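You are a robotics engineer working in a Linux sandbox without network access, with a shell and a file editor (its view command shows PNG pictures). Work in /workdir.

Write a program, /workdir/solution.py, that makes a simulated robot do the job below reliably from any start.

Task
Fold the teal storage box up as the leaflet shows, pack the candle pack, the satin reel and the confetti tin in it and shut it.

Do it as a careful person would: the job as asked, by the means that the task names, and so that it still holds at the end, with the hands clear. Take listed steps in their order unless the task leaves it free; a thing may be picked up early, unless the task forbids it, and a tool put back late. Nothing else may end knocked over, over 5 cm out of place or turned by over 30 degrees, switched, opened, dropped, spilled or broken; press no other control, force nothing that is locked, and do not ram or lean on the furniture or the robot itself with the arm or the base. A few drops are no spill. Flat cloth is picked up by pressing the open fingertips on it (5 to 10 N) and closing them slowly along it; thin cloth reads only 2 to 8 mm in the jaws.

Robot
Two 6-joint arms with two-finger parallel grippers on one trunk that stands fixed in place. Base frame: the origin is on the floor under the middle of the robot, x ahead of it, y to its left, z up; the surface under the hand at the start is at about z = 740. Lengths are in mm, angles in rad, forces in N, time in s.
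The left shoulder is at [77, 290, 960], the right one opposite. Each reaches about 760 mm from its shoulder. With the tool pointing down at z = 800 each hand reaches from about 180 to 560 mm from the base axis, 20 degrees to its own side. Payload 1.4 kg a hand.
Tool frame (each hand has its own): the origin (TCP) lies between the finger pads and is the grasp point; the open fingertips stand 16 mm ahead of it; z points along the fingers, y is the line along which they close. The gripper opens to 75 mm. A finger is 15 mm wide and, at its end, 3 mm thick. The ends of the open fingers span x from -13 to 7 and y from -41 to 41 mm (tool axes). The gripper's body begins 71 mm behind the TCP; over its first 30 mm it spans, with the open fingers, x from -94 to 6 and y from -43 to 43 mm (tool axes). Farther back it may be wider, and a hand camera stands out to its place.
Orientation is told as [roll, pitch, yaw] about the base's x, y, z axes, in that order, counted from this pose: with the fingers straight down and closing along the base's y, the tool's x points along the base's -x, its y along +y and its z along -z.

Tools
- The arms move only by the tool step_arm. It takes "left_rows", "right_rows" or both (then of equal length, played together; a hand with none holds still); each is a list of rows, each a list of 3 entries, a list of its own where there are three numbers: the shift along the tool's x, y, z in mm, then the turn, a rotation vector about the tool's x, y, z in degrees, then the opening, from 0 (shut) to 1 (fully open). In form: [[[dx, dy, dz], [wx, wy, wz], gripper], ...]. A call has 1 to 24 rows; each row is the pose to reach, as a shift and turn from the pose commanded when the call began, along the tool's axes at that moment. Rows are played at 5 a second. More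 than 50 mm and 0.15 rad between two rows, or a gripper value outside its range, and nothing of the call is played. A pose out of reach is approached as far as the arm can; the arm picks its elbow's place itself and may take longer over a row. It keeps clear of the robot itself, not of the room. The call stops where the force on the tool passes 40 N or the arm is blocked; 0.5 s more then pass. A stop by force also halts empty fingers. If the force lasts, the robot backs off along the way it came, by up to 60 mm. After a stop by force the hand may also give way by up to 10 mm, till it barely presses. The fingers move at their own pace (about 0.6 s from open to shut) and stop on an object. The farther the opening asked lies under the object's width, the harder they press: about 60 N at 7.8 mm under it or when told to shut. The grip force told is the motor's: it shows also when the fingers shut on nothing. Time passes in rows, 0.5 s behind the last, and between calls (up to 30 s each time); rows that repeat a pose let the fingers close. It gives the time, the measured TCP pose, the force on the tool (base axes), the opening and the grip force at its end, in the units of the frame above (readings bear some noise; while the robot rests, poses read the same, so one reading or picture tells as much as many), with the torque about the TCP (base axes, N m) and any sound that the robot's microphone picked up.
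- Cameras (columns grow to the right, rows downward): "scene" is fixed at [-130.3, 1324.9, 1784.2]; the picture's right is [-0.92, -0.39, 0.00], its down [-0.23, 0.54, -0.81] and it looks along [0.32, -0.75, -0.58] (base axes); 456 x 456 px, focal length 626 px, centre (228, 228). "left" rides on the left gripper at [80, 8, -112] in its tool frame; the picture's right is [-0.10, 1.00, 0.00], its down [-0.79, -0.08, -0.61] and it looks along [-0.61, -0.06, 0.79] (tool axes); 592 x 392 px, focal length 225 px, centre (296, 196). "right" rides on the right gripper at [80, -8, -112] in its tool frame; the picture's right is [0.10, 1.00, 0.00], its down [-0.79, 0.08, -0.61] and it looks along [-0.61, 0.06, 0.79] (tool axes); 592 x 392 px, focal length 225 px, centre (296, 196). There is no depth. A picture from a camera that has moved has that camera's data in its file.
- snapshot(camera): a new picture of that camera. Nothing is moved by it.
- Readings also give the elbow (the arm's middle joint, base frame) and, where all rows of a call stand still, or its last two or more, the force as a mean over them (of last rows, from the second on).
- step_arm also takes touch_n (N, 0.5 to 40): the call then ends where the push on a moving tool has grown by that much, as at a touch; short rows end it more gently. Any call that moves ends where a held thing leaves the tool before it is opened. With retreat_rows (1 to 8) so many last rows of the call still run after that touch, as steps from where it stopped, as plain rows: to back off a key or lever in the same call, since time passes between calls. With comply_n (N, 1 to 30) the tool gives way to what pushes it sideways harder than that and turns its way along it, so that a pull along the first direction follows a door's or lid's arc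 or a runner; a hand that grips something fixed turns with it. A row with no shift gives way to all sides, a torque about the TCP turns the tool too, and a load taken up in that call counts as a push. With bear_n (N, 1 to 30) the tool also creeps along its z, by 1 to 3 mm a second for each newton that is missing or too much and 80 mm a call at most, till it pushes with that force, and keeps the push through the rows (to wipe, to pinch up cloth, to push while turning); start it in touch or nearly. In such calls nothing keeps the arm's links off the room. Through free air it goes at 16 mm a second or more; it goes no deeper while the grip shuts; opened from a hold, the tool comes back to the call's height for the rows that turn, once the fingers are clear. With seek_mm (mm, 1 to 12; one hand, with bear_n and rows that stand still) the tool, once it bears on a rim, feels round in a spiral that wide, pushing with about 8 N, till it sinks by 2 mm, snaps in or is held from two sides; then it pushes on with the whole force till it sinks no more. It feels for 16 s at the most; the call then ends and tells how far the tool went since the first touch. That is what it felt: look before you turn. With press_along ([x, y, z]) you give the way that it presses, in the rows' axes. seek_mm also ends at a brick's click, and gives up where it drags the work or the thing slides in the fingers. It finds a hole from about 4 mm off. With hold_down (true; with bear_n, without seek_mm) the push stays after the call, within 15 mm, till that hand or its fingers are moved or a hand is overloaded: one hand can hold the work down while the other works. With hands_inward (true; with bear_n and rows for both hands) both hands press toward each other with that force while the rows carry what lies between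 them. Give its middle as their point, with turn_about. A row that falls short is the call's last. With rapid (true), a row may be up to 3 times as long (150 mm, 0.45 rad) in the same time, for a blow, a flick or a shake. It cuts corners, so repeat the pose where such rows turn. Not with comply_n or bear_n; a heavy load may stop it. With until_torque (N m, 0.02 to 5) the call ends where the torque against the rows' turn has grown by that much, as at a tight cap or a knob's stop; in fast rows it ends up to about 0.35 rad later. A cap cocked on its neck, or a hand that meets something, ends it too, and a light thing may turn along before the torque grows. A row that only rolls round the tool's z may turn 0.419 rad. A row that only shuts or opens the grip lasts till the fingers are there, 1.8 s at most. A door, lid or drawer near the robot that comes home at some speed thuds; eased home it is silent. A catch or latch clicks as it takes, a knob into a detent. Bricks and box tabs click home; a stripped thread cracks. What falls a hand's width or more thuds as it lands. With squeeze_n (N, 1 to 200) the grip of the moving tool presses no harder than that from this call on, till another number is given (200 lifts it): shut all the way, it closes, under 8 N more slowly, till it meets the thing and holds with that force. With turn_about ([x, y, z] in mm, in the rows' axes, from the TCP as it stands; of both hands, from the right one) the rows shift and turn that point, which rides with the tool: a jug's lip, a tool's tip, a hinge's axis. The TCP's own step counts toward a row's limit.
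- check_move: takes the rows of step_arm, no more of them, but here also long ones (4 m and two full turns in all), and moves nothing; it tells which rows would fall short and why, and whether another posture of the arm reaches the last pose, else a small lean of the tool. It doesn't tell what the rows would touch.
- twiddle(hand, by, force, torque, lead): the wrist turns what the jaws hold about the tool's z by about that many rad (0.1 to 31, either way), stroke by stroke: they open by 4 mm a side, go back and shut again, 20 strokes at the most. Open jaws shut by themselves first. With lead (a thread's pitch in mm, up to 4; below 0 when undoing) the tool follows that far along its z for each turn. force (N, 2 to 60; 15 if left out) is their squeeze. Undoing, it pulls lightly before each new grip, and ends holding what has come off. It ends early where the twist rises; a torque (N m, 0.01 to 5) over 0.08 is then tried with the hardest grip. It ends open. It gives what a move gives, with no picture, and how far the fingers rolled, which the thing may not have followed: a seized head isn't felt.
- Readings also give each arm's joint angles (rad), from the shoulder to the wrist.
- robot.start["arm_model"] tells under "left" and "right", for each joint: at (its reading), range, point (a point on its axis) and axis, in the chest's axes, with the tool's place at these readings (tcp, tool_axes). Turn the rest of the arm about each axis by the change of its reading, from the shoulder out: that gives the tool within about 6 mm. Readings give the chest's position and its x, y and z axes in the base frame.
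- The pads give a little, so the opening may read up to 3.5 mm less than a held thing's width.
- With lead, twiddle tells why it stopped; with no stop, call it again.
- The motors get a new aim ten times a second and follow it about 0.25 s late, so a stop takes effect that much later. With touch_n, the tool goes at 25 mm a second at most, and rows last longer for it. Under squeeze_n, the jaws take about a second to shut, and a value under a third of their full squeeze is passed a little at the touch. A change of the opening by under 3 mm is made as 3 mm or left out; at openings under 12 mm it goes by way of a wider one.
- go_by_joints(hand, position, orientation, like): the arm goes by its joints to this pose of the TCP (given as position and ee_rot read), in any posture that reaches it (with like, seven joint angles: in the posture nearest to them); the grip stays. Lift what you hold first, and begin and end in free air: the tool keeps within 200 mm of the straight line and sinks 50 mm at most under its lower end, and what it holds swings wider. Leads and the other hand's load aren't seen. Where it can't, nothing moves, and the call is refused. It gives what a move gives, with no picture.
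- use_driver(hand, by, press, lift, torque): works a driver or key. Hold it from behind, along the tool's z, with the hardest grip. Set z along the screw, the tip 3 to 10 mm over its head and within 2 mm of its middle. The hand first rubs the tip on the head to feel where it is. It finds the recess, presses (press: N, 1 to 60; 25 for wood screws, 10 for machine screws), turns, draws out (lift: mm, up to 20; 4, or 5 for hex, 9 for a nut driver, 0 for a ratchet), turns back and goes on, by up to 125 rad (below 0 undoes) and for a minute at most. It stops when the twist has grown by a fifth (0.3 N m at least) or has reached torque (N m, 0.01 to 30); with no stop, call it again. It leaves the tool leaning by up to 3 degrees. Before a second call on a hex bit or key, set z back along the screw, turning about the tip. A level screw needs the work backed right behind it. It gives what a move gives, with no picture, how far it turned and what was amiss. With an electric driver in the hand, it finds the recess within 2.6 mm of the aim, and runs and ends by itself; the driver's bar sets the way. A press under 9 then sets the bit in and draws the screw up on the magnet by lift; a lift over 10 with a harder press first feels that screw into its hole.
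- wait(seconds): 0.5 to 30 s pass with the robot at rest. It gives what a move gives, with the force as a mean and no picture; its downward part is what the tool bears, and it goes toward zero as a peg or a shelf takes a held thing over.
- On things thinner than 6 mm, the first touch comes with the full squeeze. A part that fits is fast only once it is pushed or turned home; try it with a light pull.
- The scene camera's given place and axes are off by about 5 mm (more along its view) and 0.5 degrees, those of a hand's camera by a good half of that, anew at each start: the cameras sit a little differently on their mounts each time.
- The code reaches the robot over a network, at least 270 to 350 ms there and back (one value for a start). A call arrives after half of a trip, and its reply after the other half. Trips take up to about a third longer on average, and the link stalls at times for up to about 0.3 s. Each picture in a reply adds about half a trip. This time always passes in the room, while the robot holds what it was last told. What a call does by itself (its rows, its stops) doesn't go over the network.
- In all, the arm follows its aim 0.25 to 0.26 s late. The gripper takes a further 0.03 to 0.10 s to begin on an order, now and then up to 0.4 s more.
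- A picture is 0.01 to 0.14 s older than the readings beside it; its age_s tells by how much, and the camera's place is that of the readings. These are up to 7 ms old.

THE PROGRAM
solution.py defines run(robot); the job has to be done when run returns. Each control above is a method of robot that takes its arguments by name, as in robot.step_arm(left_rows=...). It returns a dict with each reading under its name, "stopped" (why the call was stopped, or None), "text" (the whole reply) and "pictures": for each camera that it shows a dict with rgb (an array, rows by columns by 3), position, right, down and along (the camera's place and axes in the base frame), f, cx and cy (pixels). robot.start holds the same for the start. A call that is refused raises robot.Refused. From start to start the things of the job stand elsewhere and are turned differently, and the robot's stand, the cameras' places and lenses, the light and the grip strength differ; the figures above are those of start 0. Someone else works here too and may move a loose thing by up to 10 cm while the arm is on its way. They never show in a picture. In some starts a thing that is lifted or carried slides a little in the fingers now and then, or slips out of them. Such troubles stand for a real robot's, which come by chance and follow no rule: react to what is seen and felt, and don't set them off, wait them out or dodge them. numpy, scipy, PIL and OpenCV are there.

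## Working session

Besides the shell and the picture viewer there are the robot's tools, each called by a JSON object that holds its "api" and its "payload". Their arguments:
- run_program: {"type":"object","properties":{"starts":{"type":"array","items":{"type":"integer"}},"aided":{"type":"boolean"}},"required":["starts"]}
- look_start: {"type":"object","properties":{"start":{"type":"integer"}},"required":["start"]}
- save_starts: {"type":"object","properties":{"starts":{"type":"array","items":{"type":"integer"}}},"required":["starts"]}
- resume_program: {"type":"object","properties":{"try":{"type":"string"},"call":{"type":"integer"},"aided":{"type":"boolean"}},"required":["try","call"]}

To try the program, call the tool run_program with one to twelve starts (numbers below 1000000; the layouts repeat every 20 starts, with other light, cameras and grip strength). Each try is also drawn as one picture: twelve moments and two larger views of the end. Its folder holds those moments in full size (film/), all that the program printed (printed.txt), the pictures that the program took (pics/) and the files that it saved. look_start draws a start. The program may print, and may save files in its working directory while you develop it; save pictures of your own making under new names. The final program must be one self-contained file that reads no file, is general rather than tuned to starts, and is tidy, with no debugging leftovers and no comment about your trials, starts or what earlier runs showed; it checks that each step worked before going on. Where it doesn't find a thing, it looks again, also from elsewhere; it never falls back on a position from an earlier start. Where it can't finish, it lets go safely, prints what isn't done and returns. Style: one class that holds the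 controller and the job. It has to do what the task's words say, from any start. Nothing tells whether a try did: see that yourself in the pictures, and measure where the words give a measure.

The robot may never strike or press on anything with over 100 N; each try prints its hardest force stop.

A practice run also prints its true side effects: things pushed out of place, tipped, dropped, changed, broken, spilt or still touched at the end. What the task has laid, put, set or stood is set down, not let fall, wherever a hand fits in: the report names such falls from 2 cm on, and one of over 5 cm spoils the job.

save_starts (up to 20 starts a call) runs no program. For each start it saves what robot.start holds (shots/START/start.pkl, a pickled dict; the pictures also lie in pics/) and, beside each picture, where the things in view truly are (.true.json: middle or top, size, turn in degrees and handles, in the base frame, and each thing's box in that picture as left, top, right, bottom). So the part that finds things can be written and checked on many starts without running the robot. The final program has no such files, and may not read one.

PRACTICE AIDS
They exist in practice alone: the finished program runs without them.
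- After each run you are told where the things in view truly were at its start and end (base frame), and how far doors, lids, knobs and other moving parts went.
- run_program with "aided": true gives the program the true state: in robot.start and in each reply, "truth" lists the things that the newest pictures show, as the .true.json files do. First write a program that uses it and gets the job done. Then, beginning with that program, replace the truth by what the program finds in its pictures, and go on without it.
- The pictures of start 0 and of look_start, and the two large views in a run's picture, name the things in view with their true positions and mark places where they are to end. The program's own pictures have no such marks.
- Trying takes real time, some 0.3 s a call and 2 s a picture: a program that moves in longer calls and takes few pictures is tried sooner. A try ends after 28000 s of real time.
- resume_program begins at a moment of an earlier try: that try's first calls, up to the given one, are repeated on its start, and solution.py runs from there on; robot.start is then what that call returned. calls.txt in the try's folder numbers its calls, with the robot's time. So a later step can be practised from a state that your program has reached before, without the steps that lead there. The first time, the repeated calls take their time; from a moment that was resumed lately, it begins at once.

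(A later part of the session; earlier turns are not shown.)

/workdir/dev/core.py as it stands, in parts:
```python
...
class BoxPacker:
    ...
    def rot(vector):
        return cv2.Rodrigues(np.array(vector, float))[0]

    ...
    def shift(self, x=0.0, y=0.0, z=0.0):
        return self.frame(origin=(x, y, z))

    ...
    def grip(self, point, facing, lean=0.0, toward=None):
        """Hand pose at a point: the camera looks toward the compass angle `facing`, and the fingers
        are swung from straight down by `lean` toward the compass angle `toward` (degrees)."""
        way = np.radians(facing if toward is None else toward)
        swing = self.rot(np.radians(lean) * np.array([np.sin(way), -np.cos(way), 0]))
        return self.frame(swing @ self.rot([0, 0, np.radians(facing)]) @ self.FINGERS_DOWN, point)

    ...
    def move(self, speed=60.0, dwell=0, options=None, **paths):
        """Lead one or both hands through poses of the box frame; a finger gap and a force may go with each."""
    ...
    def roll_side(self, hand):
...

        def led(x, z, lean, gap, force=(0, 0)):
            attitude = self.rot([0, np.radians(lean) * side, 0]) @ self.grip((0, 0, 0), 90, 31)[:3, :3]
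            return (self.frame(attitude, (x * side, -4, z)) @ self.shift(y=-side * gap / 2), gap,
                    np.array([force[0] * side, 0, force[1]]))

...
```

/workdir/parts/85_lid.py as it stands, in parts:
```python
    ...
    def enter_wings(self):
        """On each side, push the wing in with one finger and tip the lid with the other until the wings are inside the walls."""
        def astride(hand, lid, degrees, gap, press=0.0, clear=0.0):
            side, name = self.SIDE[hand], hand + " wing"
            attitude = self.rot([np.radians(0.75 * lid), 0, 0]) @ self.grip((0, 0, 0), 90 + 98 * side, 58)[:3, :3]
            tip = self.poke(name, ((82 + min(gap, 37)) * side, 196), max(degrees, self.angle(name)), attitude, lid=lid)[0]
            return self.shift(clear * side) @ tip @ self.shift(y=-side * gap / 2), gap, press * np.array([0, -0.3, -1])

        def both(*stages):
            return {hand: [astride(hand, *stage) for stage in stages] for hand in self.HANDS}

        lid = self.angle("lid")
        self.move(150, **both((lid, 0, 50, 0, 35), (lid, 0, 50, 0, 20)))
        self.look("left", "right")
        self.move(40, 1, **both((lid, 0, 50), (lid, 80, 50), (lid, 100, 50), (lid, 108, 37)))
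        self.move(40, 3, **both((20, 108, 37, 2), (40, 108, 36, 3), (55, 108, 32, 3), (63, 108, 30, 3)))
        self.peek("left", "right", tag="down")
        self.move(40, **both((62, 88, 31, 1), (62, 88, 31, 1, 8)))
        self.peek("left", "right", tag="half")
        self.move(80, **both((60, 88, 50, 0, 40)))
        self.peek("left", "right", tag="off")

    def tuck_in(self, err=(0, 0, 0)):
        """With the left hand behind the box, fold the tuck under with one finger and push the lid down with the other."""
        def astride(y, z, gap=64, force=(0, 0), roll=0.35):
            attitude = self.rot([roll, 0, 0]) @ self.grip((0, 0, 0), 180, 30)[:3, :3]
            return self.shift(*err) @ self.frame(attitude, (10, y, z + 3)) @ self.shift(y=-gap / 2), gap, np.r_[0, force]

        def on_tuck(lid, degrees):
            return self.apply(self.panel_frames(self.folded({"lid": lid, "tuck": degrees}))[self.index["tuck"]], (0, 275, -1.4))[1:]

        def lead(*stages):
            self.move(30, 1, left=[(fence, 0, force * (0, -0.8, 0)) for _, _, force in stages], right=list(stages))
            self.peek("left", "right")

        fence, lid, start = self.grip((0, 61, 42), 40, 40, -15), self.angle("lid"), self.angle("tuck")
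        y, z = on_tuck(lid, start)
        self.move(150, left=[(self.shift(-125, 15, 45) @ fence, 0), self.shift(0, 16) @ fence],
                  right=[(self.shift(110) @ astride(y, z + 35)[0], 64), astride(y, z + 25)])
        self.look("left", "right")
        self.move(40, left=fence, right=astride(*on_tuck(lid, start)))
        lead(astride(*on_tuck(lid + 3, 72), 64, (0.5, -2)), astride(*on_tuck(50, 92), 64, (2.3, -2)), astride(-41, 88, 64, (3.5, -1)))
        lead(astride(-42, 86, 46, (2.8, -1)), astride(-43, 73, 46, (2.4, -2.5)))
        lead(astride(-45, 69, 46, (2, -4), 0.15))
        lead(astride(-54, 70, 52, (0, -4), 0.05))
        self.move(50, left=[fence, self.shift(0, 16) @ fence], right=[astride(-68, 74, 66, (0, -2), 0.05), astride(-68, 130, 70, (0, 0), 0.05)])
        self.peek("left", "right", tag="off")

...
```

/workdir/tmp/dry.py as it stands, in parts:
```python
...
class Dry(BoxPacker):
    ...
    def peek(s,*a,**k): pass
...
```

View /workdir/tmp/a.png

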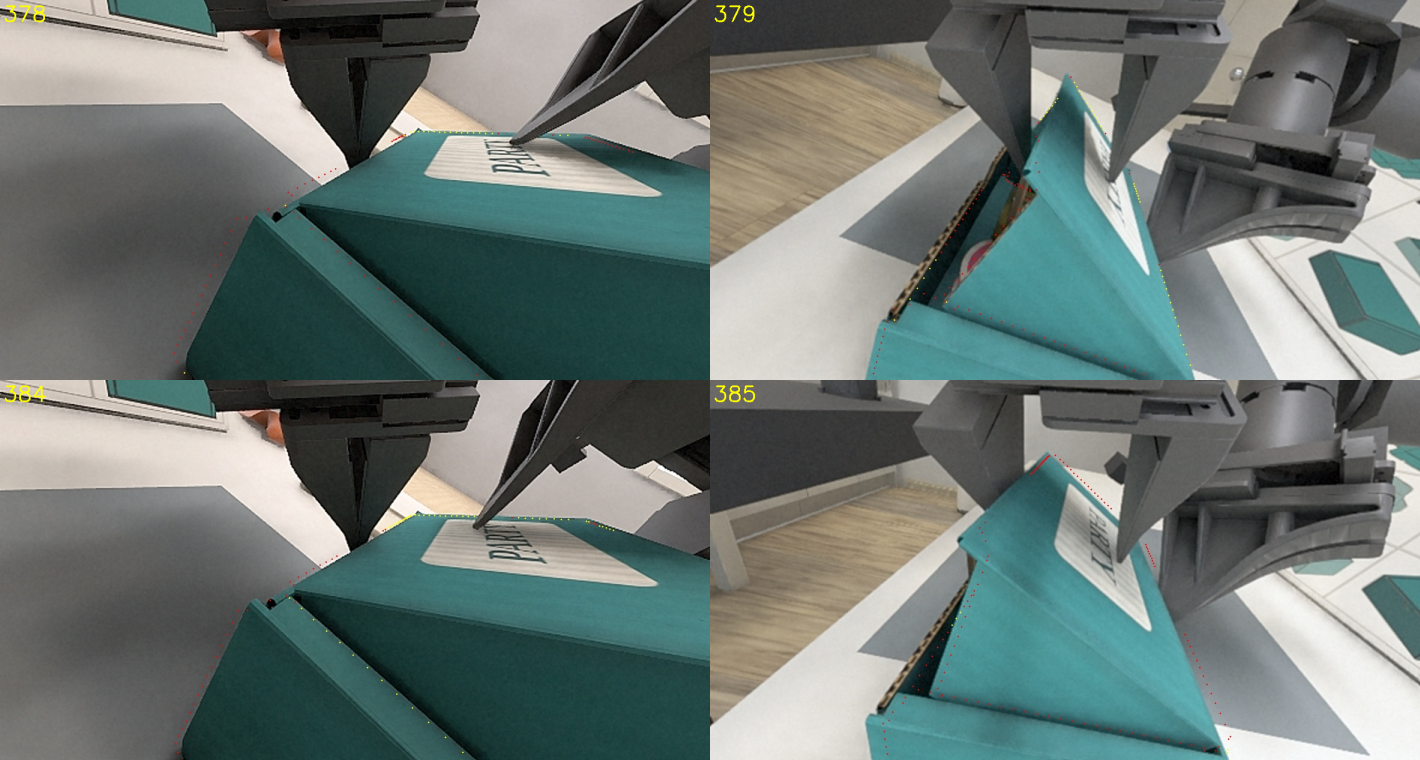

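```bash
cd /workdir; python3 - <<'E'
s=open('parts/85_lid.py').read()
s=s.replace('''force=(0, 0), roll=0.35):
            attitude = self.rot([roll, 0, 0]) @ self.grip((0, 0, 0), 180, 30)[:3, :3]''','''force=(0, 0)):
            attitude = self.rot([0.8, 0, 0]) @ self.grip((0, 0, 0), 180, 35)[:3, :3]''')
a=s.index('        lead(astride(-42, 86'); b=s.index('        self.peek("left", "right", tag="off")\n\n    def press_lid')
s=s[:a]+'''        lead(astride(-42, 84, 48, (3.5, -1)), astride(-43, 75, 36, (3, -3)))
        lead(astride(-49, 72, 20, (2, -4)))
        self.move(50, left=[fence, self.shift(0, 16) @ fence], right=[astride(-60, 72, 22, (0, -3)), astride(-75, 120, 30)])
'''+s[b:]
open('parts/85_lid.py','w').write(s)
E
P=2 N=20 ./D "d.tuck_in()" 073 369
```

```text
lead:move(30, 1, left=[(fence, 0 r j3 42@4 pl 91 tb 104 pan 1 tuck/body@7 arm 45
lead:move(30, 1, left=[(fence, 0 r j3 41@2 pl 94 tb 91 pan -1 tuck/fing@2 arm 47
lead:move(30, 1, left=[(fence, 0 r j3 39@1 pl 73 tb 88 pan -1 tuck/body@1 arm 71
tuck_in:move(50, left=[fence, self. r j3 38@1 pl 62 tb 88 pan -1 tuck/fing@1 arm 93
```

{"api": "resume_program", "payload": {"try": "073_start0", "call": 369, "aided": true}}

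```text
start 0: the program ran to its end; ended at 597 s after 17 calls; force stops 0; side effects: box flap is still touched; picture: runs/075_start0/film.png
truly, at the start (base frame, mm): teal storage box middle [388.0, 138.0, 741.0], turned -102.0 degrees; candle pack middle [543.0, -152.0, 753.0], turned -80.0 degrees; teal storage box inside top [392.0, 137.0, 743.0], turned -102.0 degrees; satin reel middle [448.0, -162.0, 754.0], turned -93.0 degrees; confetti tin middle [369.0, -172.0, 754.0], turned -73.0 degrees; parts tray middle [463.0, -161.0, 745.0], turned -83.0 degrees; teal storage box front wall middle [303.0, 156.0, 741.0], turned to 0.0 degrees (shut 90.0, open 0.0); teal storage box right inner wall middle [347.0, -49.0, 741.0], turned to 0.0 degrees (shut 90.0, open 0.0); teal storage box right front ear middle [280.0, 44.0, 741.0], turned to -0.0 degrees (shut 90.0, open 0.0); teal storage box right wall top middle [354.0, -17.0, 741.0], turned to 0.0 degrees (shut 90.0, open 0.0); teal storage box right outer wall middle [361.0, 16.0, 741.0], turned to -0.0 degrees (shut 90.0, open 0.0); teal storage box left front ear middle [329.0, 268.0, 741.0], turned to -0.0 degrees (shut 90.0, open 0.0); teal storage box right back ear middle [447.0, 7.0, 741.0], turned to 0.0 degrees (shut 90.0, open 0.0); teal storage box back wall middle [473.0, 119.0, 741.0], turned to -0.0 degrees (shut 90.0, open 0.0); teal storage box left outer wall middle [414.0, 259.0, 741.0], turned to -0.0 degrees (shut 90.0, open 0.0); teal storage box left wall top middle [421.0, 292.0, 741.0], turned to 0.0 degrees (shut 90.0, open 0.0)
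truly, at the end (base frame, mm): teal storage box middle [370.0, 43.0, 741.0], turned -89.0 degrees; candle pack middle [369.0, 76.0, 752.0], turned -88.0 degrees; teal storage box inside top [374.0, 43.0, 743.0], turned -89.0 degrees; satin reel middle [345.0, 11.0, 753.0], turned -93.0 degrees; confetti tin middle [395.0, 12.0, 753.0], turned -72.0 degrees; teal storage box tuck flap middle [326.0, 42.0, 853.0], turned to 93.9 degrees (shut 90.0, open 0.0); teal storage box back wall middle [426.0, 43.0, 772.0], turned to 91.1 degrees (shut 90.0, open 0.0); teal storage box lid middle [384.0, 43.0, 839.0], turned to 47.5 degrees (shut 90.0, open 0.0); teal storage box right lid wing middle [369.0, -40.0, 822.0], turned to 87.9 degrees (shut 90.0, open 0.0); teal storage box front wall middle [313.0, 42.0, 772.0], turned to 89.5 degrees (shut 90.0, open 0.0); teal storage box right wall top middle [371.0, -48.0, 803.0], turned to 80.5 degrees (shut 90.0, open 0.0); teal storage box left lid wing middle [367.0, 125.0, 822.0], turned to 87.9 degrees (shut 90.0, open 0.0); teal storage box right front ear middle [339.0, -48.0, 771.0], turned to 89.5 degrees (shut 90.0, open 0.0); teal storage box left inner wall middle [369.0, 129.0, 774.0], turned to 97.8 degrees (shut 90.0, open 0.0); teal storage box left wall top middle [369.0, 133.0, 803.0], turned to 81.4 degrees (shut 90.0, open 0.0); teal storage box right inner wall middle [371.0, -44.0, 774.0], turned to 98.7 degrees (shut 90.0, open 0.0)
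truly, parts that move: teal storage box front wall turns from 90 (shut) to 0 (open) degrees: 0 at the start, 0 to 89.5 on the way, 89.5 at the end; teal storage box right inner wall turns from 90 (shut) to 0 (open) degrees: 0 at the start, 0 to 98.7 on the way, 98.7 at the end; teal storage box right front ear turns from 90 (shut) to 0 (open) degrees: -0 at the start, -0 to 89.5 on the way, 89.5 at the end; teal storage box right wall top turns from 90 (shut) to 0 (open) degrees: 0 at the start, 0 to 80.5 on the way, 80.5 at the end; teal storage box right outer wall turns from 90 (shut) to 0 (open) degrees: -0 at the start, -0 to 89.6 on the way, 89.6 at the end; teal storage box left front ear turns from 90 (shut) to 0 (open) degrees: -0 at the start, -0 to -0 on the way, -0 at the end; teal storage box right back ear turns from 90 (shut) to 0 (open) degrees: 0 at the start, 0 to 0 on the way, 0 at the end; teal storage box back wall turns from 90 (shut) to 0 (open) degrees: -0 at the start, -0 to 91.3 on the way, 91.1 at the end
```

```bash
cd /workdir; ./L2
```

```text
/workdir/runs/075_start0
[372] l114/120 r49/55 box 404,53,741 y-90 t0 B=91 F=89 Lw=88 Rw=88 lid=42 tuck=47 |T box 400,50,741 y-90 t0 B=91 F=89 Lw=87 Rw=87 lid=42 tuck=46
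[376]  box 399,50,741 y-90 t0 B=91 F=89 Lw=88 Rw=88 lid=57 tuck=113 | l [-0.3 59.7 39. ] off[-0.3 -1.3 -3. ] F[ 0  7 -2] g0.0 | r [ 12.2 -22.3 109.6] off[ 2.2 -3.6 -4.4] F[ 3 -6  2] g65.1
[379]  box 399,48,741 y-88 t0 B=90 F=89 Lw=88 Rw=88 lid=58 tuck=126 | l [-0.3 59.7 39. ] off[-0.3 -1.3 -3. ] F[ 0  5 -2] g0.0 | r [ 12.6 -26.2  93.5] off[2.6 4.3 2.5] F[ 0 -2  7] g35.2
[380] !! ['stopped in row 4 (right hand): the held thing left the tool; the commanded pose is now the measured one']
[383]  box 393,47,741 y-88 t0 B=91 F=89 Lw=88 Rw=88 lid=70 tuck=143 | l [-0.  53.9 43. ] off[-0.  -7.1  1. ] F[-1 -7  0] g0.0 | r [ 13.9 -36.6  83.2] off[3.9 5.4 1. ] F[-1  1  5] g20.0
[386] off box 370,43,741 y-89 t0 B=91 F=89 Lw=87 Rw=87 lid=47 tuck=94 | l [ 2.1 75.5 43.3] off[ 2.1 -1.5  1.3] F[-1 -6  0] g0.0 | r [ 13.5 -67.8 127.8] off[ 3.5 -3.3 -6. ] F[ 0  1 -2] g30.1
[386] end 595.6 cpu 1
```

```bash
cd /workdir; python3 - <<'E'
s=open('parts/85_lid.py').read()
s=s.replace('''force=(0, 0)):
            attitude = self.rot([0.8, 0, 0])''','''force=(0, 0), roll=0.8):
            attitude = self.rot([roll, 0, 0])''')
a=s.index('        lead(astride(-42, 84'); b=s.index('        self.peek("left", "right", tag="off")\n\n    def press_lid')
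s=s[:a]+'''        lead(astride(-43, 80, 46, (2.8, -1.5)), astride(-45, 70, 37, (2, -3.5)))
        lead(astride(-50, 67, 31, (1.2, -4)))
        lead(astride(-72, 72, 46, (0, -3), 0.3))
        self.move(70, left=self.shift(0, 16) @ fence, right=astride(-75, 130, 46, (0, 0), 0.2))
'''+s[b:]
open('parts/85_lid.py','w').write(s)
E
P=2 N=20 ./D "d.tuck_in()" 073 369
```

```text
lead:move(30, 1, left=[(fence, 0 r j3 42@4 pl 91 tb 104 pan 1 tuck/body@7 arm 45
lead:move(30, 1, left=[(fence, 0 r j3 41@3 pl 85 tb 86 pan -1 tuck/body@3 arm 47
lead:move(30, 1, left=[(fence, 0 r j3 39@1 pl 72 tb 83 pan -1 tuck/fing@0 arm 78
lead:move(30, 1, left=[(fence, 0 r j3 41@0 pl 76 tb 85 pan -1 tuck/fing@2 arm 81
tuck_in:move(70, left=self.shift(0, r j3 59@0 pl 115 tb 115 pan -1 tuck/fing@0 arm 84
```

{"api": "resume_program", "payload": {"try": "073_start0", "call": 369, "aided": true}}

```text
start 0: the program ran to its end; ended at 600 s after 20 calls; force stops 0; side effects: none; picture: runs/076_start0/film.png
truly, at the start (base frame, mm): teal storage box middle [388.0, 138.0, 741.0], turned -102.0 degrees; candle pack middle [543.0, -152.0, 753.0], turned -80.0 degrees; teal storage box inside top [392.0, 137.0, 743.0], turned -102.0 degrees; satin reel middle [448.0, -162.0, 754.0], turned -93.0 degrees; confetti tin middle [369.0, -172.0, 754.0], turned -73.0 degrees; parts tray middle [463.0, -161.0, 745.0], turned -83.0 degrees; teal storage box front wall middle [303.0, 156.0, 741.0], turned to 0.0 degrees (shut 90.0, open 0.0); teal storage box right inner wall middle [347.0, -49.0, 741.0], turned to 0.0 degrees (shut 90.0, open 0.0); teal storage box right front ear middle [280.0, 44.0, 741.0], turned to -0.0 degrees (shut 90.0, open 0.0); teal storage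 box right wall top middle [354.0, -17.0, 741.0], turned to 0.0 degrees (shut 90.0, open 0.0); teal storage box right outer wall middle [361.0, 16.0, 741.0], turned to -0.0 degrees (shut 90.0, open 0.0); teal storage box left front ear middle [329.0, 268.0, 741.0], turned to -0.0 degrees (shut 90.0, open 0.0); teal storage box right back ear middle [447.0, 7.0, 741.0], turned to 0.0 degrees (shut 90.0, open 0.0); teal storage box back wall middle [473.0, 119.0, 741.0], turned to -0.0 degrees (shut 90.0, open 0.0); teal storage box left outer wall middle [414.0, 259.0, 741.0], turned to -0.0 degrees (shut 90.0, open 0.0); teal storage box left wall top middle [421.0, 292.0, 741.0], turned to 0.0 degrees (shut 90.0, open 0.0)
truly, at the end (base frame, mm): teal storage box middle [391.0, 46.0, 741.0], turned -88.0 degrees; teal storage box back wall middle [447.0, 47.0, 772.0], turned to 91.0 degrees (shut 90.0, open 0.0); teal storage box tuck flap middle [338.0, 44.0, 801.0], turned to 100.2 degrees (shut 90.0, open 0.0); teal storage box lid middle [393.0, 46.0, 815.0], turned to 75.6 degrees (shut 90.0, open 0.0); teal storage box front wall middle [334.0, 44.0, 772.0], turned to 88.7 degrees (shut 90.0, open 0.0); teal storage box left lid wing middle [384.0, 128.0, 793.0], turned to 88.7 degrees (shut 90.0, open 0.0); teal storage box left inner wall middle [388.0, 132.0, 774.0], turned to 97.8 degrees (shut 90.0, open 0.0); teal storage box left wall top middle [388.0, 136.0, 803.0], turned to 81.5 degrees (shut 90.0, open 0.0); teal storage box left outer wall middle [388.0, 139.0, 772.0], turned to 89.6 degrees (shut 90.0, open 0.0); teal storage box right outer wall middle [394.0, -48.0, 772.0], turned to 89.6 degrees (shut 90.0, open 0.0); teal storage box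 left front ear middle [356.0, 135.0, 771.0], turned to 89.5 degrees (shut 90.0, open 0.0); parts tray middle [463.0, -161.0, 745.0], turned -83.0 degrees; box leaflet middle [800.0, 132.0, 873.0], turned -86.0 degrees; dusting rag middle [779.0, -235.0, 752.0], its own corners [[701.0, -207.0, 745.0], [701.0, -272.0, 741.0], [839.0, -344.0, 741.0], [894.0, -219.0, 742.0]], 32% lying open
truly, parts that move: teal storage box front wall turns from 90 (shut) to 0 (open) degrees: 0 at the start, 0 to 89.5 on the way, 88.7 at the end; teal storage box right inner wall turns from 90 (shut) to 0 (open) degrees: 0 at the start, 0 to 98.7 on the way, 98.7 at the end; teal storage box right front ear turns from 90 (shut) to 0 (open) degrees: -0 at the start, -0 to 89.5 on the way, 89.5 at the end; teal storage box right wall top turns from 90 (shut) to 0 (open) degrees: 0 at the start, 0 to 80.6 on the way, 80.6 at the end; teal storage box right outer wall turns from 90 (shut) to 0 (open) degrees: -0 at the start, -0 to 89.6 on the way, 89.6 at the end; teal storage box left front ear turns from 90 (shut) to 0 (open) degrees: -0 at the start, -0 to 89.5 on the way, 89.5 at the end; teal storage box right back ear turns from 90 (shut) to 0 (open) degrees: 0 at the start, 0 to 0 on the way, 0 at the end; teal storage box back wall turns from 90 (shut) to 0 (open) degrees: -0 at the start, -0 to 91.3 on the way, 91 at the end
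```

```bash
cd /workdir; ./L2
```

```text
/workdir/runs/076_start0
[372] l116/120 r51/57 box 404,53,741 y-90 t0 B=91 F=89 Lw=88 Rw=88 lid=42 tuck=47 |T box 400,50,741 y-90 t0 B=91 F=89 Lw=87 Rw=87 lid=42 tuck=46
[376]  box 401,49,741 y-89 t0 B=91 F=89 Lw=88 Rw=88 lid=58 tuck=111 | l [-0.8 61.1 39.5] off[-0.8  0.1 -2.5] F[-1  3 -1] g0.0 | r [ 12.8 -22.5 108.8] off[ 2.8 -3.8 -5.1] F[ 3 -5  3] g65.1
[379]  box 400,49,741 y-89 t0 B=91 F=89 Lw=88 Rw=88 lid=65 tuck=118 | l [-0.6 61.4 39.8] off[-0.6  0.4 -2.2] F[-1  0 -2] g0.0 | r [ 13.3 -31.7  84.4] off[ 3.2  0.4 -1.9] F[-1 -1  5] g36.5
[380] !! ['stopped in row 3 (right hand): the held thing left the tool; the commanded pose is now the measured one']
[383]  box 396,48,741 y-88 t0 B=91 F=89 Lw=88 Rw=88 lid=73 tuck=121 | l [-0.9 58.2 41. ] off[-0.9 -2.8 -1. ] F[ 0  0 -1] g0.0 | r [ 13.5 -39.5  76.5] off[ 3.5 -0.3 -4.7] F[-1  2  5] g29.7
[386]  box 393,47,741 y-88 t0 B=91 F=88 Lw=88 Rw=88 lid=75 tuck=100 | l [ 1.2 59.7 43.6] off[ 1.2 -1.3  1.6] F[ 0  1 -1] g0.0 | r [ 16.1 -47.8  78. ] off[ 6.1  2.3 -3.8] F[ 1 -1  3] g44.9
[389] off box 391,46,741 y-88 t0 B=91 F=88 Lw=88 Rw=88 lid=75 tuck=100 | l [ 1.4 75.5 44.8] off[ 1.4 -1.5  2.8] F[-1 -6  1] g0.0 | r [ 12.4 -55.  131.9] off[ 2.4 -2.5 -5.7] F[ 0 -2 -3] g44.7
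[389] end 598.4 cpu 1
```

```bash
cd /workdir; for r in 037 043 044 045 046 047 050 051 052 053 054 058 059 060; do echo "== $r"; sed -n '/^def experiment/,$p' runs/${r}_*/solution.py | cut -c1-260; done
```

```text
== 037
def experiment(d):
    d.raise_front(); d.log('FRONT'); d.raise_back()
== 043
def experiment(d):
    def rest():
        d.reshape(d.place(385, 160, -90, 18, 0, 12), {'back': 80, 'front': 62}); d.look('left','right')
        p=d.where('right'); d.holding.pop('right'); d.move(40,4,right=(p,40)); d.peek('left','right',tag='REST')
        d.move(40,4,right=(p,0)); d.grasp('right','back',80); d.look('left','right')
    def over():
        d.reshape(d.place(385, 160, -88, 85, 18), {'back': 149, 'front': 48}, {'left': -2, 'right': 2}); d.peek('left','right',tag='OVER')
    d.hush=1
    rest(); over(); rest(); over(); d.reading=d.robot.wait(seconds=8); rest(); over(); d.reading=d.robot.wait(seconds=30); rest(); over()
    for i in range(3): d.reading=d.robot.wait(seconds=30)
    rest()
== 044
def experiment(d):
    def rest():
        d.reshape(d.place(385, 160, -90, 18, 0, 12), {'back': 88, 'front': 62}); d.look('left','right')
        p=d.where('right'); d.holding.pop('right'); d.move(40,4,right=(p,40)); d.peek('left','right',tag='REST')
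        p=d.swing('back',d.angle('back')-90)@d.grip((124,56.5,30),180,68)
        d.move(40,4,right=[p,(p,0)]); d.grasp('right','back',d.angle('back')); d.look('left','right')
    def over():
        d.reshape(d.place(385, 160, -88, 85, 18), {'back': 149, 'front': 48}, {'left': -2, 'right': 2}); d.peek('left','right',tag='OVER')
    d.hush=1
    d.reading=d.robot.wait(seconds=30)
    rest()
    for i in range(4): over(); rest()
== 045
def experiment(d):
    d.let_go('right'); d.reshape(d.place(385,160),{'front':62}); d.home('right'); d.let_go('left',back=25); d.peek('left','right')
    d.take_front('left'); d.reshape(d.place(385,160),{'front':90},{'left':2}); d.look('left','right')
    d.fold_ear('right','front'); d.fold_ear('right','back')
    d.move(100,right=d.shift(60,0,60)@d.aimed('right')); d.roll_side('right')
== 046
def experiment(d):
    d.peek('left','right'); d.clamp_ears(); d.let_go('left'); d.peek('left','right')
== 047
def experiment(d):
    d.holding['right']='right back ear'
    d.look('left','right')
    d.move(150,left=[d.grip((-190,-30,120),30,30),(d.grip((-210,50,90),80,50,10),0)])
    d.fold_ear('left','back')
    d.move(150,left=[d.grip((-200,-20,90),50,40,40)])
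    d.fold_ear('left','front')
== 050
def experiment(d):
    for w in ((190,48,50,0),(180,70,50,0),(165,85,50,15),(150,97,50,30),(130,104,50,50),(112,108,50,69)):
        d.move(70,left=led(d,*w,side=-1)); d.peek('left',tag=str(w))
== 051
def experiment(d):
    for w in ((76,102,50,69),(49, 86, 48, 70, (-2, -0.5)),(43, 64, 32, 62, (-1.5, -1.5)),(48, 44, 16, 50, (0, -2.5)),(60, 28, 2, 37, (0, -2.5)),(74, 21, 0, 23, (0, -2))):
        d.move(50,left=led(d,*w,side=-1)); d.peek('left',tag=str(w[:2]))
    d.move(30,4,left=(led(d,90,20,0,0,side=-1)[0],0)); d.await_jaws('left'); d.peek('left',tag='shut')
    d.let_go('left'); d.peek('left',tag='open')
== 052
def experiment(d):
    d.log({k:v for k,v in d.robot.start.items() if not k.startswith(('left_','right_','pictures','truth','arm_model','chest','text'))})
    v=[(d.grip((-130,-45,100),90,25),75),(d.grip((-150,-45,100),170,5),75),(d.grip((-125,-15,85),170,0),75)]
    d.move(120,left=v); d.peek('left')
    d.move(120,left=v[1::-1]+[(d.grip((-90,-30,75),90,31),40)]); d.move(60,left=[d.grip((-90,-4,25),90,31),(d.grip((-90,-4,25),90,31),0)]); d.await_jaws('left')
    d.move(30,4,left=(d.where('left'),0,np.array([0,0,-10.0]))); d.log([l for l in d.reading['text'].split('\n') if not l.startswith(('left_','right_'))]); d.peek('left',tag='press')
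    d.let_go('left'); d.move(120,left=v); d.peek('left')
    
== 053
def experiment(d):
    d.holding['left']='left back ear'
    d.let_go('right'); d.move(120,right=d.shift(60,0,30)@d.aimed('right')); d.peek('left','right'); d.look('left','right')
    d.roll_side('right')
== 054
def experiment(d):
    d.holding['left']='left back ear'
    d.let_go('right',30,20); d.move(120,right=[d.shift(0,-10,55)@d.aimed('right'),d.shift(60,-10,60)@d.aimed('right')]); d.peek('left','right'); d.look('left','right')
    d.roll_side('right')
== 058
def experiment(d):
    d.move(30,4,right=led(d,90,21,0,0)); d.await_jaws('right'); d.peek('left','right',tag='shut'+tilt(d,'right'))
    w=d.where('right')
    d.move(40,3,{'squeeze_n':8},right=(w,0)); d.peek('right',tag='light'+tilt(d,'right'))
    for a in (6,12):
        d.move(30,2,right=(d.about([0,-np.radians(a),0],w[:3,3]+(0,0,18))@w,0,np.array([2,0,-4.0]))); d.peek('right',tag='tilt'+tilt(d,'right'))
    d.move(40,3,{'squeeze_n':200},right=(w,0)); d.peek('right',tag='pinch'+tilt(d,'right'))
    
== 059
def experiment(d):
    at=lambda x,y,z: d.grip((x,y,z),90,31)
    d.move(30,3,right=(d.aimed('right'),0,np.array([3,0,-10.0]))); d.peek('right',tag='more')
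    w=d.where('right')
    d.move(60,3,{'squeeze_n':200},right=(w,30)); d.peek('right',tag='open')
    d.move(100,1,right=at(87,-15,88)); d.disturb(3); d.look('left','right')
    d.move(60,3,right=(at(88,0,76),0)); d.settle('right')
    d.move(25,2,right=[at(88,0,67),(at(88,0,67),0,np.array([0,0,-8.0]))]); d.peek('right',tag='pressed')
    d.move(60,right=at(88,0,85)); d.peek('right',tag='off')
    
== 060
def experiment(d):
    d.move(120,right=d.shift(170,-20,20)@d.aimed('right')); d.reshape(d.place(390,90)); d.let_go('left',30); d.move(120,left=d.shift(-60,0,40)@d.aimed('left')); d.move(150,left=(d.grip((-225,-30,130),20,14),75)); d.look('left','right')
    for n in d.GOODS: d.stow_good(n)
    
```

```bash
cd /workdir; for r in 037 045 046 047; do echo "== $r"; cat runs/${r}_*/log.txt | cut -c1-220; done
```

```text
== 037
[25] l224/240 box 391,140,741 y-102 t0 F=15 |T box 388,137,742 y-102 t0 F=15
[28] jaws l [-45.1 -75.1  44.1] off[-5.1 -1.9  1.3] F[-2 -1  0] g3.3
[32] l232/259 r308/471 box 397,141,741 y-103 t0 F=62 |T box 394,137,742 y-103 t0 F=61
[35] l130/143 r237/371 box 398,152,741 y-91 t0 F=88 |T box 396,147,743 y-91 t1 F=87
[38] l89/92 r348/476 box 399,151,741 y-91 t0 F=112 |T box 397,147,742 y-91 t0 F=113
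[41] l218/246 r294/486 box 395,153,741 y-91 t0 F=59 |T box 392,150,742 y-91 t0 F=60
[41] FRONT
[44] l201/254 r207/321 box 363,160,818 y-100 t16 F=44 |T box 360,156,818 y-101 t16 F=43
[46] r44/66 box 364,160,818 y-100 t16 F=44 |T box 361,156,819 y-101 t16 F=43
[48] jaws r [125.7  75.9  20.7] off[ 1.7 -3.1  1.7] F[-2  3  0] g2.4
[50] l219/254 r33/53 box 359,162,821 y-101 t12 B=31 F=45 |T box 355,158,819 y-102 t11 B=29 F=51 Rbe=1
[53] l105/158 r92/130 box 369,160,817 y-95 t12 B=85 F=53 |T box 366,155,816 y-96 t12 B=86 F=53
[56] l23/37 r15/47 box 381,165,825 y-89 t15 B=146 F=50 |T box 377,162,825 y-91 t10 B=137 F=60 Rbe=-3 lid=-3
[59] l112/149 r117/134 box 384,160,810 y-89 t5 B=79 F=60 |T box 381,157,809 y-89 t5 B=79 F=60 Lo=-1
[64] l90/115 r148/277 box 385,161,741 y-90 t0 B=63 F=90 |T box 382,156,742 y-91 t0 B=63 F=88 Lbe=-1
[64] end 99.4 cpu 4
== 045
[69]  box 386,158,741 y-91 t0 B=78 F=60 Lbe=-1 Li=1 Lt=1 | l [-42.9 -85.   69.1] off[-0.2 -0.6 -0.7] F[ 0  0 -3] g40.5 | r [274.1 -17.1 129.5] off[-1.1  0.  -0.5] F[-1  3 -2] g75.0
[73] jaws l [-44.8 -68.6  33.8] off[ 0.2  1.  -0. ] F[ 0 -3  2] g2.4
[81] pushed box 387,156,741 y-90 t0 B=75 F=88 Lbe=-1 Lt=1 Rbe=1 Rfe=149 | l [-45.2 -59.1  36.9] off[-0.4  3.1 -0.3] F[ 1 -2  1] g2.4 | r [ 59.3 -33.6  29.6] off[-2.9 -8.2 -0.2] F[ 3 -1  1] g0.0
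[90] pushed box 386,157,741 y-90 t0 B=73 F=88 Lt=1 Rbe=144 Rfe=86 | l [-45.5 -59.5  37. ] off[-0.7  2.9 -0.2] F[ 1 -1  2] g2.4 | r [61.4 41.4 42.3] off[0.7 7.3 6.7] F[ 4 -2  1] g0.0
[103] under box 385,161,742 y-90 t0 B=73 F=92 Lt=1 Rbe=83 Rfe=86 Ri=5 Ro=10 Rt=6 | l [-45.5 -55.1  36.4] off[-2.  -1.  -1.8] F[-3 -3  4] g2.4 | r [201.1   0.3  14.6] off[ 0.2 -2.2 -1.4] F[ 2 -2  3] g0.0
[106] up box 385,160,742 y-90 t0 B=73 F=92 Lt=1 Rbe=91 Rfe=90 Ri=12 Ro=90 Rt=14 | l [-45.1 -55.2  36.3] off[-1.6 -1.1 -1.9] F[-2 -2  4] g2.4 | r [101.   -4.4  77.2] off[ 2.8 -0.4  1.7] F[ 4 -3  3] g68.9
[109] step box 385,160,741 y-90 t0 B=73 F=92 Lt=1 Rbe=95 Rfe=90 Ri=12 Ro=90 Rt=50 | l [-45.2 -55.2  36.2] off[-1.7 -1.1 -2. ] F[-1 -3  2] g2.4 | r [71.1 -4.5 65.3] off[-1.3 -0.5  5.3] F[ 6 -4  2] g68.9
[112] step box 385,161,741 y-90 t0 B=73 F=92 Lt=1 Rbe=100 Rfe=90 Ri=26 Ro=90 Rt=63 | l [-45.3 -55.2  36.2] off[-1.8 -1.  -2. ] F[-2 -3  4] g2.4 | r [68.  -3.9 52.8] off[-1.3  0.1  5.2] F[ 8 -5  4] g62.3
[115] step box 385,161,741 y-90 t0 B=73 F=91 Lt=1 Rbe=96 Rfe=92 Ri=64 Ro=90 Rt=52 | l [-45.3 -55.5  36.2] off[-1.8 -1.3 -2. ] F[-2 -3  7] g2.4 | r [70.5 -3.1 42.7] off[-1.6  0.9  5.6] F[ 6 -5  4] g49.9
[116] !! ['stopped in row 3 (right hand): the held thing left the tool; the commanded pose is now the measured one']
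[118] step box 386,161,742 y-90 t0 B=73 F=91 Lt=1 Rbe=93 Rfe=92 Ri=94 Ro=90 Rt=41 | l [-45.5 -55.2  36.7] off[-2.  -1.  -1.5] F[0 0 1] g2.6 | r [75.7 -2.8 40.1] off[-2.8  1.2 12.8] F[1 0 1] g36.3
[121] step box 386,161,742 y-90 t0 B=74 F=91 Lt=1 Rbe=89 Rfe=89 Ri=110 Ro=89 Rt=37 | l [-45.6 -55.   36.7] off[-2.1 -0.8 -1.5] F[-1  0  0] g2.6 | r [81.4 -2.6 38. ] off[-4.1  1.4 17. ] F[ 7 -6  7] g26.8
[124] jaws r [86.3 -0.7 38.6] off[-3.7  3.3 18.6] F[-3  0  7] g17.4
[126] shut box 386,161,741 y-90 t0 B=76 F=91 Lt=1 Rbe=89 Rfe=89 Ri=117 Ro=89 Rt=44 | l [-45.7 -54.7  36.6] off[-2.2 -0.6 -1.6] F[-1 -1  0] g2.4 | r [86.3 -0.7 38.6] off[-3.7  3.3 18.6] F[-3  0  7] g17.4
[129] open box 386,161,742 y-90 t0 B=77 F=91 Lt=1 Rbe=83 Rfe=88 Ri=74 Ro=68 Rt=34 | l [-45.3 -54.2  36.8] off[-1.8 -0.1 -1.4] F[0 1 1] g2.4 | r [ 91.6 -15.4  72.8] off[ 4.3  1.2 -7.9] F[-1  2 -1] g40.0
[129] end 218.4 cpu 4
== 046
[96]  box 386,157,741 y-90 t0 B=73 F=88 Lt=1 Rbe=83 Rfe=86 | l [-45.4 -59.3  37.1] off[-0.7  3.  -0.2] F[ 1 -2  1] g2.4 | r [162.4  29.7  83.4] off[-1.3 -0.2 -0.5] F[-4  4 -4] g0.0
[108] jaws r [91.7 16.5 26.2] off[0.7 2.5 1.2] F[ 1 -1  1] g2.6
[110] pinched box 386,157,741 y-90 t0 B=73 F=88 Lt=1 Rbe=89 Rfe=89 | l [-45.5 -59.1  36.6] off[-0.9  2.9 -0.5] F[ 1 -1  2] g2.4 | r [91.7 16.5 26.2] off[0.7 2.5 1.2] F[ 1 -1  1] g2.6
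[113] down box 386,157,742 y-90 t0 B=92 F=89 Lt=1 Rbe=88 Rfe=88 | l [-45.5 -58.9  36.6] off[-0.9  3.1 -0.5] F[0 0 1] g2.4 | r [92.3  0.9  4.5] off[ 1.3 -7.1 -5.5] F[-1  2 14] g3.1
[116] tight box 386,157,741 y-90 t0 B=92 F=89 Lt=1 Rbe=88 Rfe=88 | l [-45.5 -58.9  36.5] off[-0.9  3.1 -0.6] F[-1 -1  2] g2.4 | r [92.4  1.6  5. ] off[0.1 0.6 0.4] F[ 0  0 10] g2.2
[119]  box 386,157,741 y-90 t0 B=92 F=89 Lt=1 Rbe=88 Rfe=88 | l [-71.  -59.   72.1] off[ 0.4  0.  -1.3] F[ 1  0 -3] g39.6 | r [92.4  1.6  5. ] off[0.1 0.6 0.4] F[ 1 -1 10] g2.2
[119] end 208.1 cpu 2
== 047
[127] pushed box 386,157,741 y-90 t0 B=92 F=89 Lbe=139 Lt=1 Rbe=88 Rfe=88 | l [-61.2  24.7  28.7] off[0.5 0.8 1.3] F[-2  1 -2] g0.0 | r [92.7  3.4  7. ] off[0.  0.6 0.4] F[ 2  0 11] g2.2
[137] pushed box 387,157,741 y-90 t0 B=92 F=89 Lbe=94 Lfe=149 Lt=1 Rbe=88 Rfe=88 | l [-59.6 -34.5  28.7] off[ 2.6 -9.5 -0.8] F[-2  0  2] g0.0 | r [92.3  3.6  7.2] off[-0.1  0.6  0.4] F[ 1  0 11] g2.2
[141] end 245.9 cpu 2
```

```bash
cd /workdir; for r in 043 044 051 052 054 057 058 059; do echo "== $r"; cat runs/${r}_*/log.txt | sed -E 's/box [0-9,]+ y-?[0-9]+ t[0-9]+ //; s/ F\[[^]]*\]//g' | cut -c1-190; done;  grep -h -i "click" runs/05*/log.txt | head
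```

```text
== 043
[62] REST B=71 F=61 Lo=2 Lt=3 Rbe=1 lid=-1 | l [-40.7 -75.2  45.5] off[1.4 4.1 3.2] g2.6 | r [124.7  67.2  37.1] off[0.8 2.2 0.5] g40.0
[64] jaws r [123.8  70.   38.6] off[-0.1  5.   2. ] g1.8
[69] OVER B=137 F=58 Rbe=-6 lid=-2 | l [-37.2 -84.2  41.4] off[-2.8 -0.2 -3.2] g2.6 | r [124.   23.7  24.3] off[-6.3 -7.6 -1. ] g1.8
[75] REST B=79 F=60 Lbe=-1 Lo=2 Lt=2 Rbe=1 | l [-39.1 -76.   46.6] off[1.7 1.  1.7] g2.6 | r [124.6  64.8  51.4] off[0.7 1.9 1. ] g39.6
[77] jaws r [124.2  64.5  51.5] off[0.3 1.7 1.2] g0.0
[77] rest(); over(); rest(); over(); d.reading=d.robot.wait(seconds=8); rest(); over(); d.reading=d.robot.wait(seconds=30); rest(); over() / d.move(40,4,right=(p,0)); d.grasp('right','back',
[77] end 118.6 cpu 3
== 044
[63] REST B=79 F=62 Lbe=-1 Lo=2 Lt=3 Rbe=1 | l [-41.3 -75.6  45.9] off[0.6 3.  2.7] g2.6 | r [124.5  61.   36.8] off[ 0.7 -0.1 -0.1] g40.0
[65] jaws r [123.9  63.2  30.2] off[-0.1  1.5  0.6] g1.8
[70] OVER B=138 F=61 Rbe=-5 lid=-6 tuck=-1 | l [-37.1 -83.3  42. ] off[-3.9 -1.1 -6.1] g2.6 | r [123.1  31.1  19.5] off[ -6.8 -10.2   1.5] g1.8
[76] REST B=80 F=58 Lbe=-1 Lo=2 Lt=2 Rbe=1 | l [-39.4 -75.6  48.6] off[0.1 1.1 1.1] g2.6 | r [124.6  60.7  41.9] off[ 0.5 -0.   0.4] g39.6
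[78] jaws r [124.9  63.3  30. ] off[0.9 2.1 0.4] g1.8
[83] OVER B=138 F=59 Rbe=-5 lid=-4 tuck=-1 | l [-37.5 -84.6  42.3] off[-4.3 -0.5 -5.3] g2.6 | r [123.   30.5  19.8] off[-5.6 -9.1 -1.1] g1.8
[89] REST B=80 F=58 Lbe=-1 Lfe=1 Lo=2 Lt=2 Rbe=1 | l [-38.7 -76.9  49.3] off[1.6 1.5 1.8] g2.6 | r [123.5  63.3  42.4] off[0.  3.3 1.4] g40.3
[91] jaws r [124.2  63.6  30.1] off[0.2 2.3 0.5] g1.8
[96] OVER B=138 F=60 Lfe=1 Rbe=-5 lid=-4 tuck=-1 | l [-37.8 -85.5  42.7] off[-3.1 -1.6 -4.7] g2.6 | r [122.4  30.3  19.7] off[-5.2 -9.3 -1. ] g1.8
[102] REST B=80 F=56 Lfe=1 Lo=2 Lt=2 Rbe=1 | l [-40.3 -79.   48. ] off[2.6 2.6 1.2] g2.6 | r [123.8  57.   42.5] off[ 1.5  0.3 -0.5] g39.6
[104] jaws r [125.2  62.1  30.5] off[1.2 0.9 0.9] g1.8
[109] OVER F=59 Lfe=1 Rbe=-5 lid=-4 | l [-36.6 -86.2  44.7] off[-4.7 -2.5 -7. ] g2.6 | r [124.1  30.8  20.1] off[ -6.7 -10.7  -0.6] g2.0
[115] REST B=80 F=58 Lbe=-1 Lfe=1 Lo=2 Lt=3 Rbe=1 | l [-40.3 -79.4  49. ] off[1.  2.5 1.8] g2.6 | r [125.4  60.2  41.7] off[ 1.   0.8 -0.5] g40.3
[117] jaws r [124.1  61.4  30.2] off[0.1 0.  0.6] g2.0
[119] end 204.4 cpu 5
== 051
[163] (76, 102) F=87 Lbe=89 Lfe=88 Li=10 Lo=82 Lt=37 Rbe=90 Rfe=90 Ro=1 | l [-98.7  -4.   77.4] off[-0.5  0.   1.8] g68.9
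[165] (49, 86) F=87 Lbe=90 Lfe=90 Li=13 Lo=90 Lt=52 Rbe=90 Rfe=90 Ro=1 | l [-73.8  -3.5  62.5] off[-1.4  0.5  2.5] g68.9
[167] (43, 64) F=87 Lbe=90 Lfe=90 Li=12 Lo=90 Lt=79 Rbe=90 Rfe=90 | l [-69.8  -2.2  49.2] off[-0.5  1.8  1.7] g62.0
[169] (48, 44) F=87 Lbe=90 Lfe=90 Li=18 Lo=90 Lt=99 Rbe=90 Rfe=90 | l [-72.1  -2.4  37. ] off[-0.1  1.6 -0.2] g49.7
[171] (60, 28) B=90 F=87 Lbe=90 Lfe=90 Li=43 Lo=90 Lt=99 Rbe=90 Rfe=90 | l [-77.1  -2.8  27.6] off[1.4 1.2 0.3] g36.1
[173] (74, 21) F=87 Lbe=89 Lfe=89 Li=60 Lo=90 Lt=98 Rbe=90 Rfe=90 | l [-83.5  -2.5  22.6] off[2.  1.5 1.6] g24.2
[175] jaws l [-89.6  -1.4  23. ] off[0.4 2.6 3. ] g8.6
[176] shut F=87 Lbe=89 Lfe=89 Li=107 Lo=89 Lt=72 Rbe=90 Rfe=90 | l [-89.6  -1.4  23. ] off[0.4 2.6 3. ] g8.6
[178] open F=87 Lbe=89 Lfe=89 Li=100 Lo=89 Lt=78 Rbe=90 Rfe=90 | l [-90.4 -23.6  61.7] off[-0.3  1.2  0.3] g39.6
[178] end 290.0 cpu 1
== 052
[178] {'stopped': None, 'time_s': 290.4, 'taken': ''}
[180]  F=87 Lbe=89 Lfe=89 Li=100 Lo=89 Lt=79 Rbe=90 Rfe=90 | l [-125.   -16.6   85. ] off[ 0.  -1.6  0. ] g74.8
[182] !! ['heard: click, click']
[183] jaws l [-90.5  -5.3  24. ] off[-0.5 -1.3 -1. ] g8.6
[184] ['time_s: 306.9', "left joints allow a turn about the tool's z of: [1.222, -1.92]", 'chest position: [-0.2, -0.2, 960.1]', 'chest axes: [[1.0, 0.0, 0.0002], [0.0, 1.0, 0.0001], [-0.000
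[185] press F=87 Lbe=89 Lfe=89 Li=99 Lo=90 Lt=81 Rbe=90 Rfe=90 | l [-90.6  -6.9  22.9] off[-0.1 -1.6 -1.1] g8.6
[188]  F=87 Lbe=89 Lfe=89 Li=97 Lo=89 Lt=81 Rbe=90 Rfe=90 | l [-125.6  -15.9   84.4] off[-0.6 -0.9 -0.6] g74.8
[188] end 314.1 cpu 1
== 054
[189]  F=87 Lfe=89 Li=99 Lo=90 Lt=81 Rbe=83 Rfe=86 | l [-90.8  -6.9  22.9] off[-0.3 -1.6 -1.1] g8.6 | r [149.9 -19.4  84.1] off[-0.3 -0.3 -0.7] g30.1
[198] under B=90 F=87 Lfe=89 Li=99 Lo=90 Lt=81 Rbe=83 Rfe=86 Ri=7 Ro=14 Rt=7 | r [198.6  -6.2  27.4] off[-0.2 -2.3 -1.3] g0.0
[200] up F=87 Lfe=89 Li=99 Lo=90 Lt=81 Rbe=90 Rfe=90 Ri=10 Ro=90 Rt=12 | r [105.1  -5.2  70.7] off[ 6.9 -1.2 -4.8] g68.4
[202] in F=87 Lfe=89 Li=99 Lo=90 Lt=81 Rbe=89 Rfe=89 Ri=61 Ro=89 Rt=98 | r [79.5 -4.1 28.7] off[-6.  -0.1  7.7] g22.7
[204] jaws r [87.2 -2.2 30. ] off[-2.8  1.8  8. ] g8.6
[205] shut F=86 Lfe=89 Li=99 Lo=90 Lt=81 Rbe=89 Rfe=89 Ri=108 Ro=89 Rt=71 | r [87.2 -2.2 30. ] off[-2.8  1.8  8. ] g8.6
[207] eased F=87 Lfe=89 Li=99 Lo=90 Lt=81 Rbe=89 Rfe=89 Ri=109 Ro=89 Rt=69 | r [87.9 -2.7 29. ] off[-2.1  1.3  7. ] g18.5
[209] jaws r [88.1 -2.9 28.9] off[-2.   1.1  6.9] g8.6
[210] shut F=86 Lfe=89 Li=99 Lo=90 Lt=81 Rbe=89 Rfe=89 Ri=109 Ro=90 Rt=70 | r [88.1 -2.9 28.9] off[-2.   1.1  6.9] g8.6
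[212] eased F=86 Lfe=89 Li=99 Lo=90 Lt=81 Rbe=89 Rfe=89 Ri=101 Ro=89 Rt=70 | r [87.8 -2.7 28.8] off[-2.2  1.3  6.8] g18.7
[214] jaws r [89.4 -3.7 28.7] off[-0.6  0.4  6.7] g8.8
[215] shut F=86 Lfe=89 Li=99 Lo=89 Lt=81 Rbe=89 Rfe=89 Ri=102 Ro=89 Rt=77 | r [89.4 -3.7 28.7] off[-0.6  0.4  6.7] g8.8
[217] eased F=86 Lfe=89 Li=99 Lo=90 Lt=81 Rbe=89 Rfe=89 Ri=101 Ro=89 Rt=77 | r [89.2 -3.6 28.7] off[-0.8  0.4  6.7] g18.7
[219] jaws r [89.7 -3.1 28.6] off[-0.3  0.9  6.6] g8.8
[220] shut F=86 Lfe=89 Li=99 Lo=90 Lt=81 Rbe=89 Rfe=89 Ri=101 Ro=89 Rt=78 | r [89.7 -3.1 28.6] off[-0.3  0.9  6.6] g8.8
[222] eased F=86 Lfe=89 Li=99 Lo=90 Lt=81 Rbe=89 Rfe=89 Ri=101 Ro=89 Rt=78 | r [88.8 -2.6 28.8] off[-1.2  1.4  6.8] g17.8
[222] end 358.1 cpu 2
== 057
[202] tilt 1.7 yaw -0.0
[205] jaws r [76.1 -3.  33. ] off[-14.9   1.   11. ] g20.9
[206] shuttilt -4.3 yaw 0.8 B=90 F=87 Lfe=89 Li=97 Lo=90 Lt=82 Rfe=93 Ri=75 Ro=90 Rt=87 | r [76.1 -3.  33. ] off[-14.9   1.   11. ] g20.9
[208] lighttilt -6.0 yaw 0.1 B=90 F=87 Lfe=89 Li=99 Lo=90 Lt=81 Rfe=93 Ri=80 Ro=90 Rt=84 | r [77.4 -3.2 28.8] off[-13.6   0.8   8.8] g22.9
[210] pinchtilt -7.2 yaw 0.2 B=90 F=87 Lfe=89 Li=98 Lo=90 Lt=81 Rfe=90 Ri=108 Ro=90 Rt=71 | r [82.4 -3.5 28.7] off[-8.6  0.5  8.7] g11.4
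[212] off B=90 F=87 Lfe=89 Li=99 Lo=90 Lt=81 Ri=102 Ro=89 Rt=77 | r [ 79.2 -28.7  62.6] off[ 1.7 -2.3 -4.6] g30.4
[212] end 344.6 cpu 1
== 058
[204] jaws r [86.7 -2.3 29.8] off[-3.3  1.7  8.8] g8.6
[206] shuttilt 0.8 yaw -1.1 B=90 F=86 Lfe=89 Li=99 Lo=90 Lt=81 Rfe=89 Ri=109 Ro=89 Rt=71 | l [-94.   -7.9  23.2] off[-3.   0.7 -0.2] g8.6 | r [86.7 -2.3 29.8] off[-3.3  1.7  8.8] g8.6
[208] lighttilt 0.7 yaw -1.2 B=90 F=86 Lfe=89 Li=99 Lo=90 Lt=81 Rfe=89 Ri=109 Ro=89 Rt=71 | r [87.  -2.1 30. ] off[0.3 0.2 0.3] g9.0
[210] tilttilt -4.5 yaw -0.8 B=90 F=86 Lfe=89 Li=99 Lo=89 Lt=81 Rfe=90 Ri=103 Ro=90 Rt=76 | r [89.9 -3.6 29. ] off[ 1.4 -1.3 -0.8] g10.3
[211] !! ['heard: click, click']
[212] tilttilt -10.1 yaw -0.4 B=90 F=87 Lfe=89 Li=99 Lo=90 Lt=81 Rfe=90 Ri=100 Ro=90 Rt=79 | r [91.5 -4.4 29. ] off[ 1.1 -2.1 -1.1] g13.9
[214] pinchtilt 0.3 yaw -1.0 B=90 F=87 Lfe=89 Li=99 Lo=90 Lt=81 Rfe=89 Ri=117 Ro=90 Rt=62 | r [87.5 -3.2 29.8] off[ 0.8 -0.9  0.1] g8.4
[214] end 346.4 cpu 1
== 059
[214] more B=90 F=87 Lfe=89 Li=99 Lo=89 Lt=81 Rfe=90 Ri=100 Ro=90 Rt=79 | r [93.7 -4.5 27.4] off[ 3.3 -2.2 -2.7] g14.3
[216] open B=90 F=88 Lfe=89 Li=99 Lo=89 Lt=81 Ri=99 Ro=89 Rt=79 | r [95.7 -6.9 22.6] off[ 1.9 -2.4 -4.9] g29.9
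[225] pressed F=89 Lfe=89 Li=99 Lo=90 Lt=81 Rfe=89 Ri=98 Ro=89 Rt=80 | r [88.5 -1.8 66.1] off[ 0.5 -1.8 -0.9] g0.0
[227] off F=89 Lfe=89 Li=99 Lo=90 Lt=81 Rfe=89 Ri=98 Ro=89 Rt=80 | r [89.8 -2.4 78.6] off[ 1.8 -2.4 -6.4] g0.0
[227] end 361.0 cpu 1
[182] !! ['heard: click, click']
[211] !! ['heard: click, click']
```

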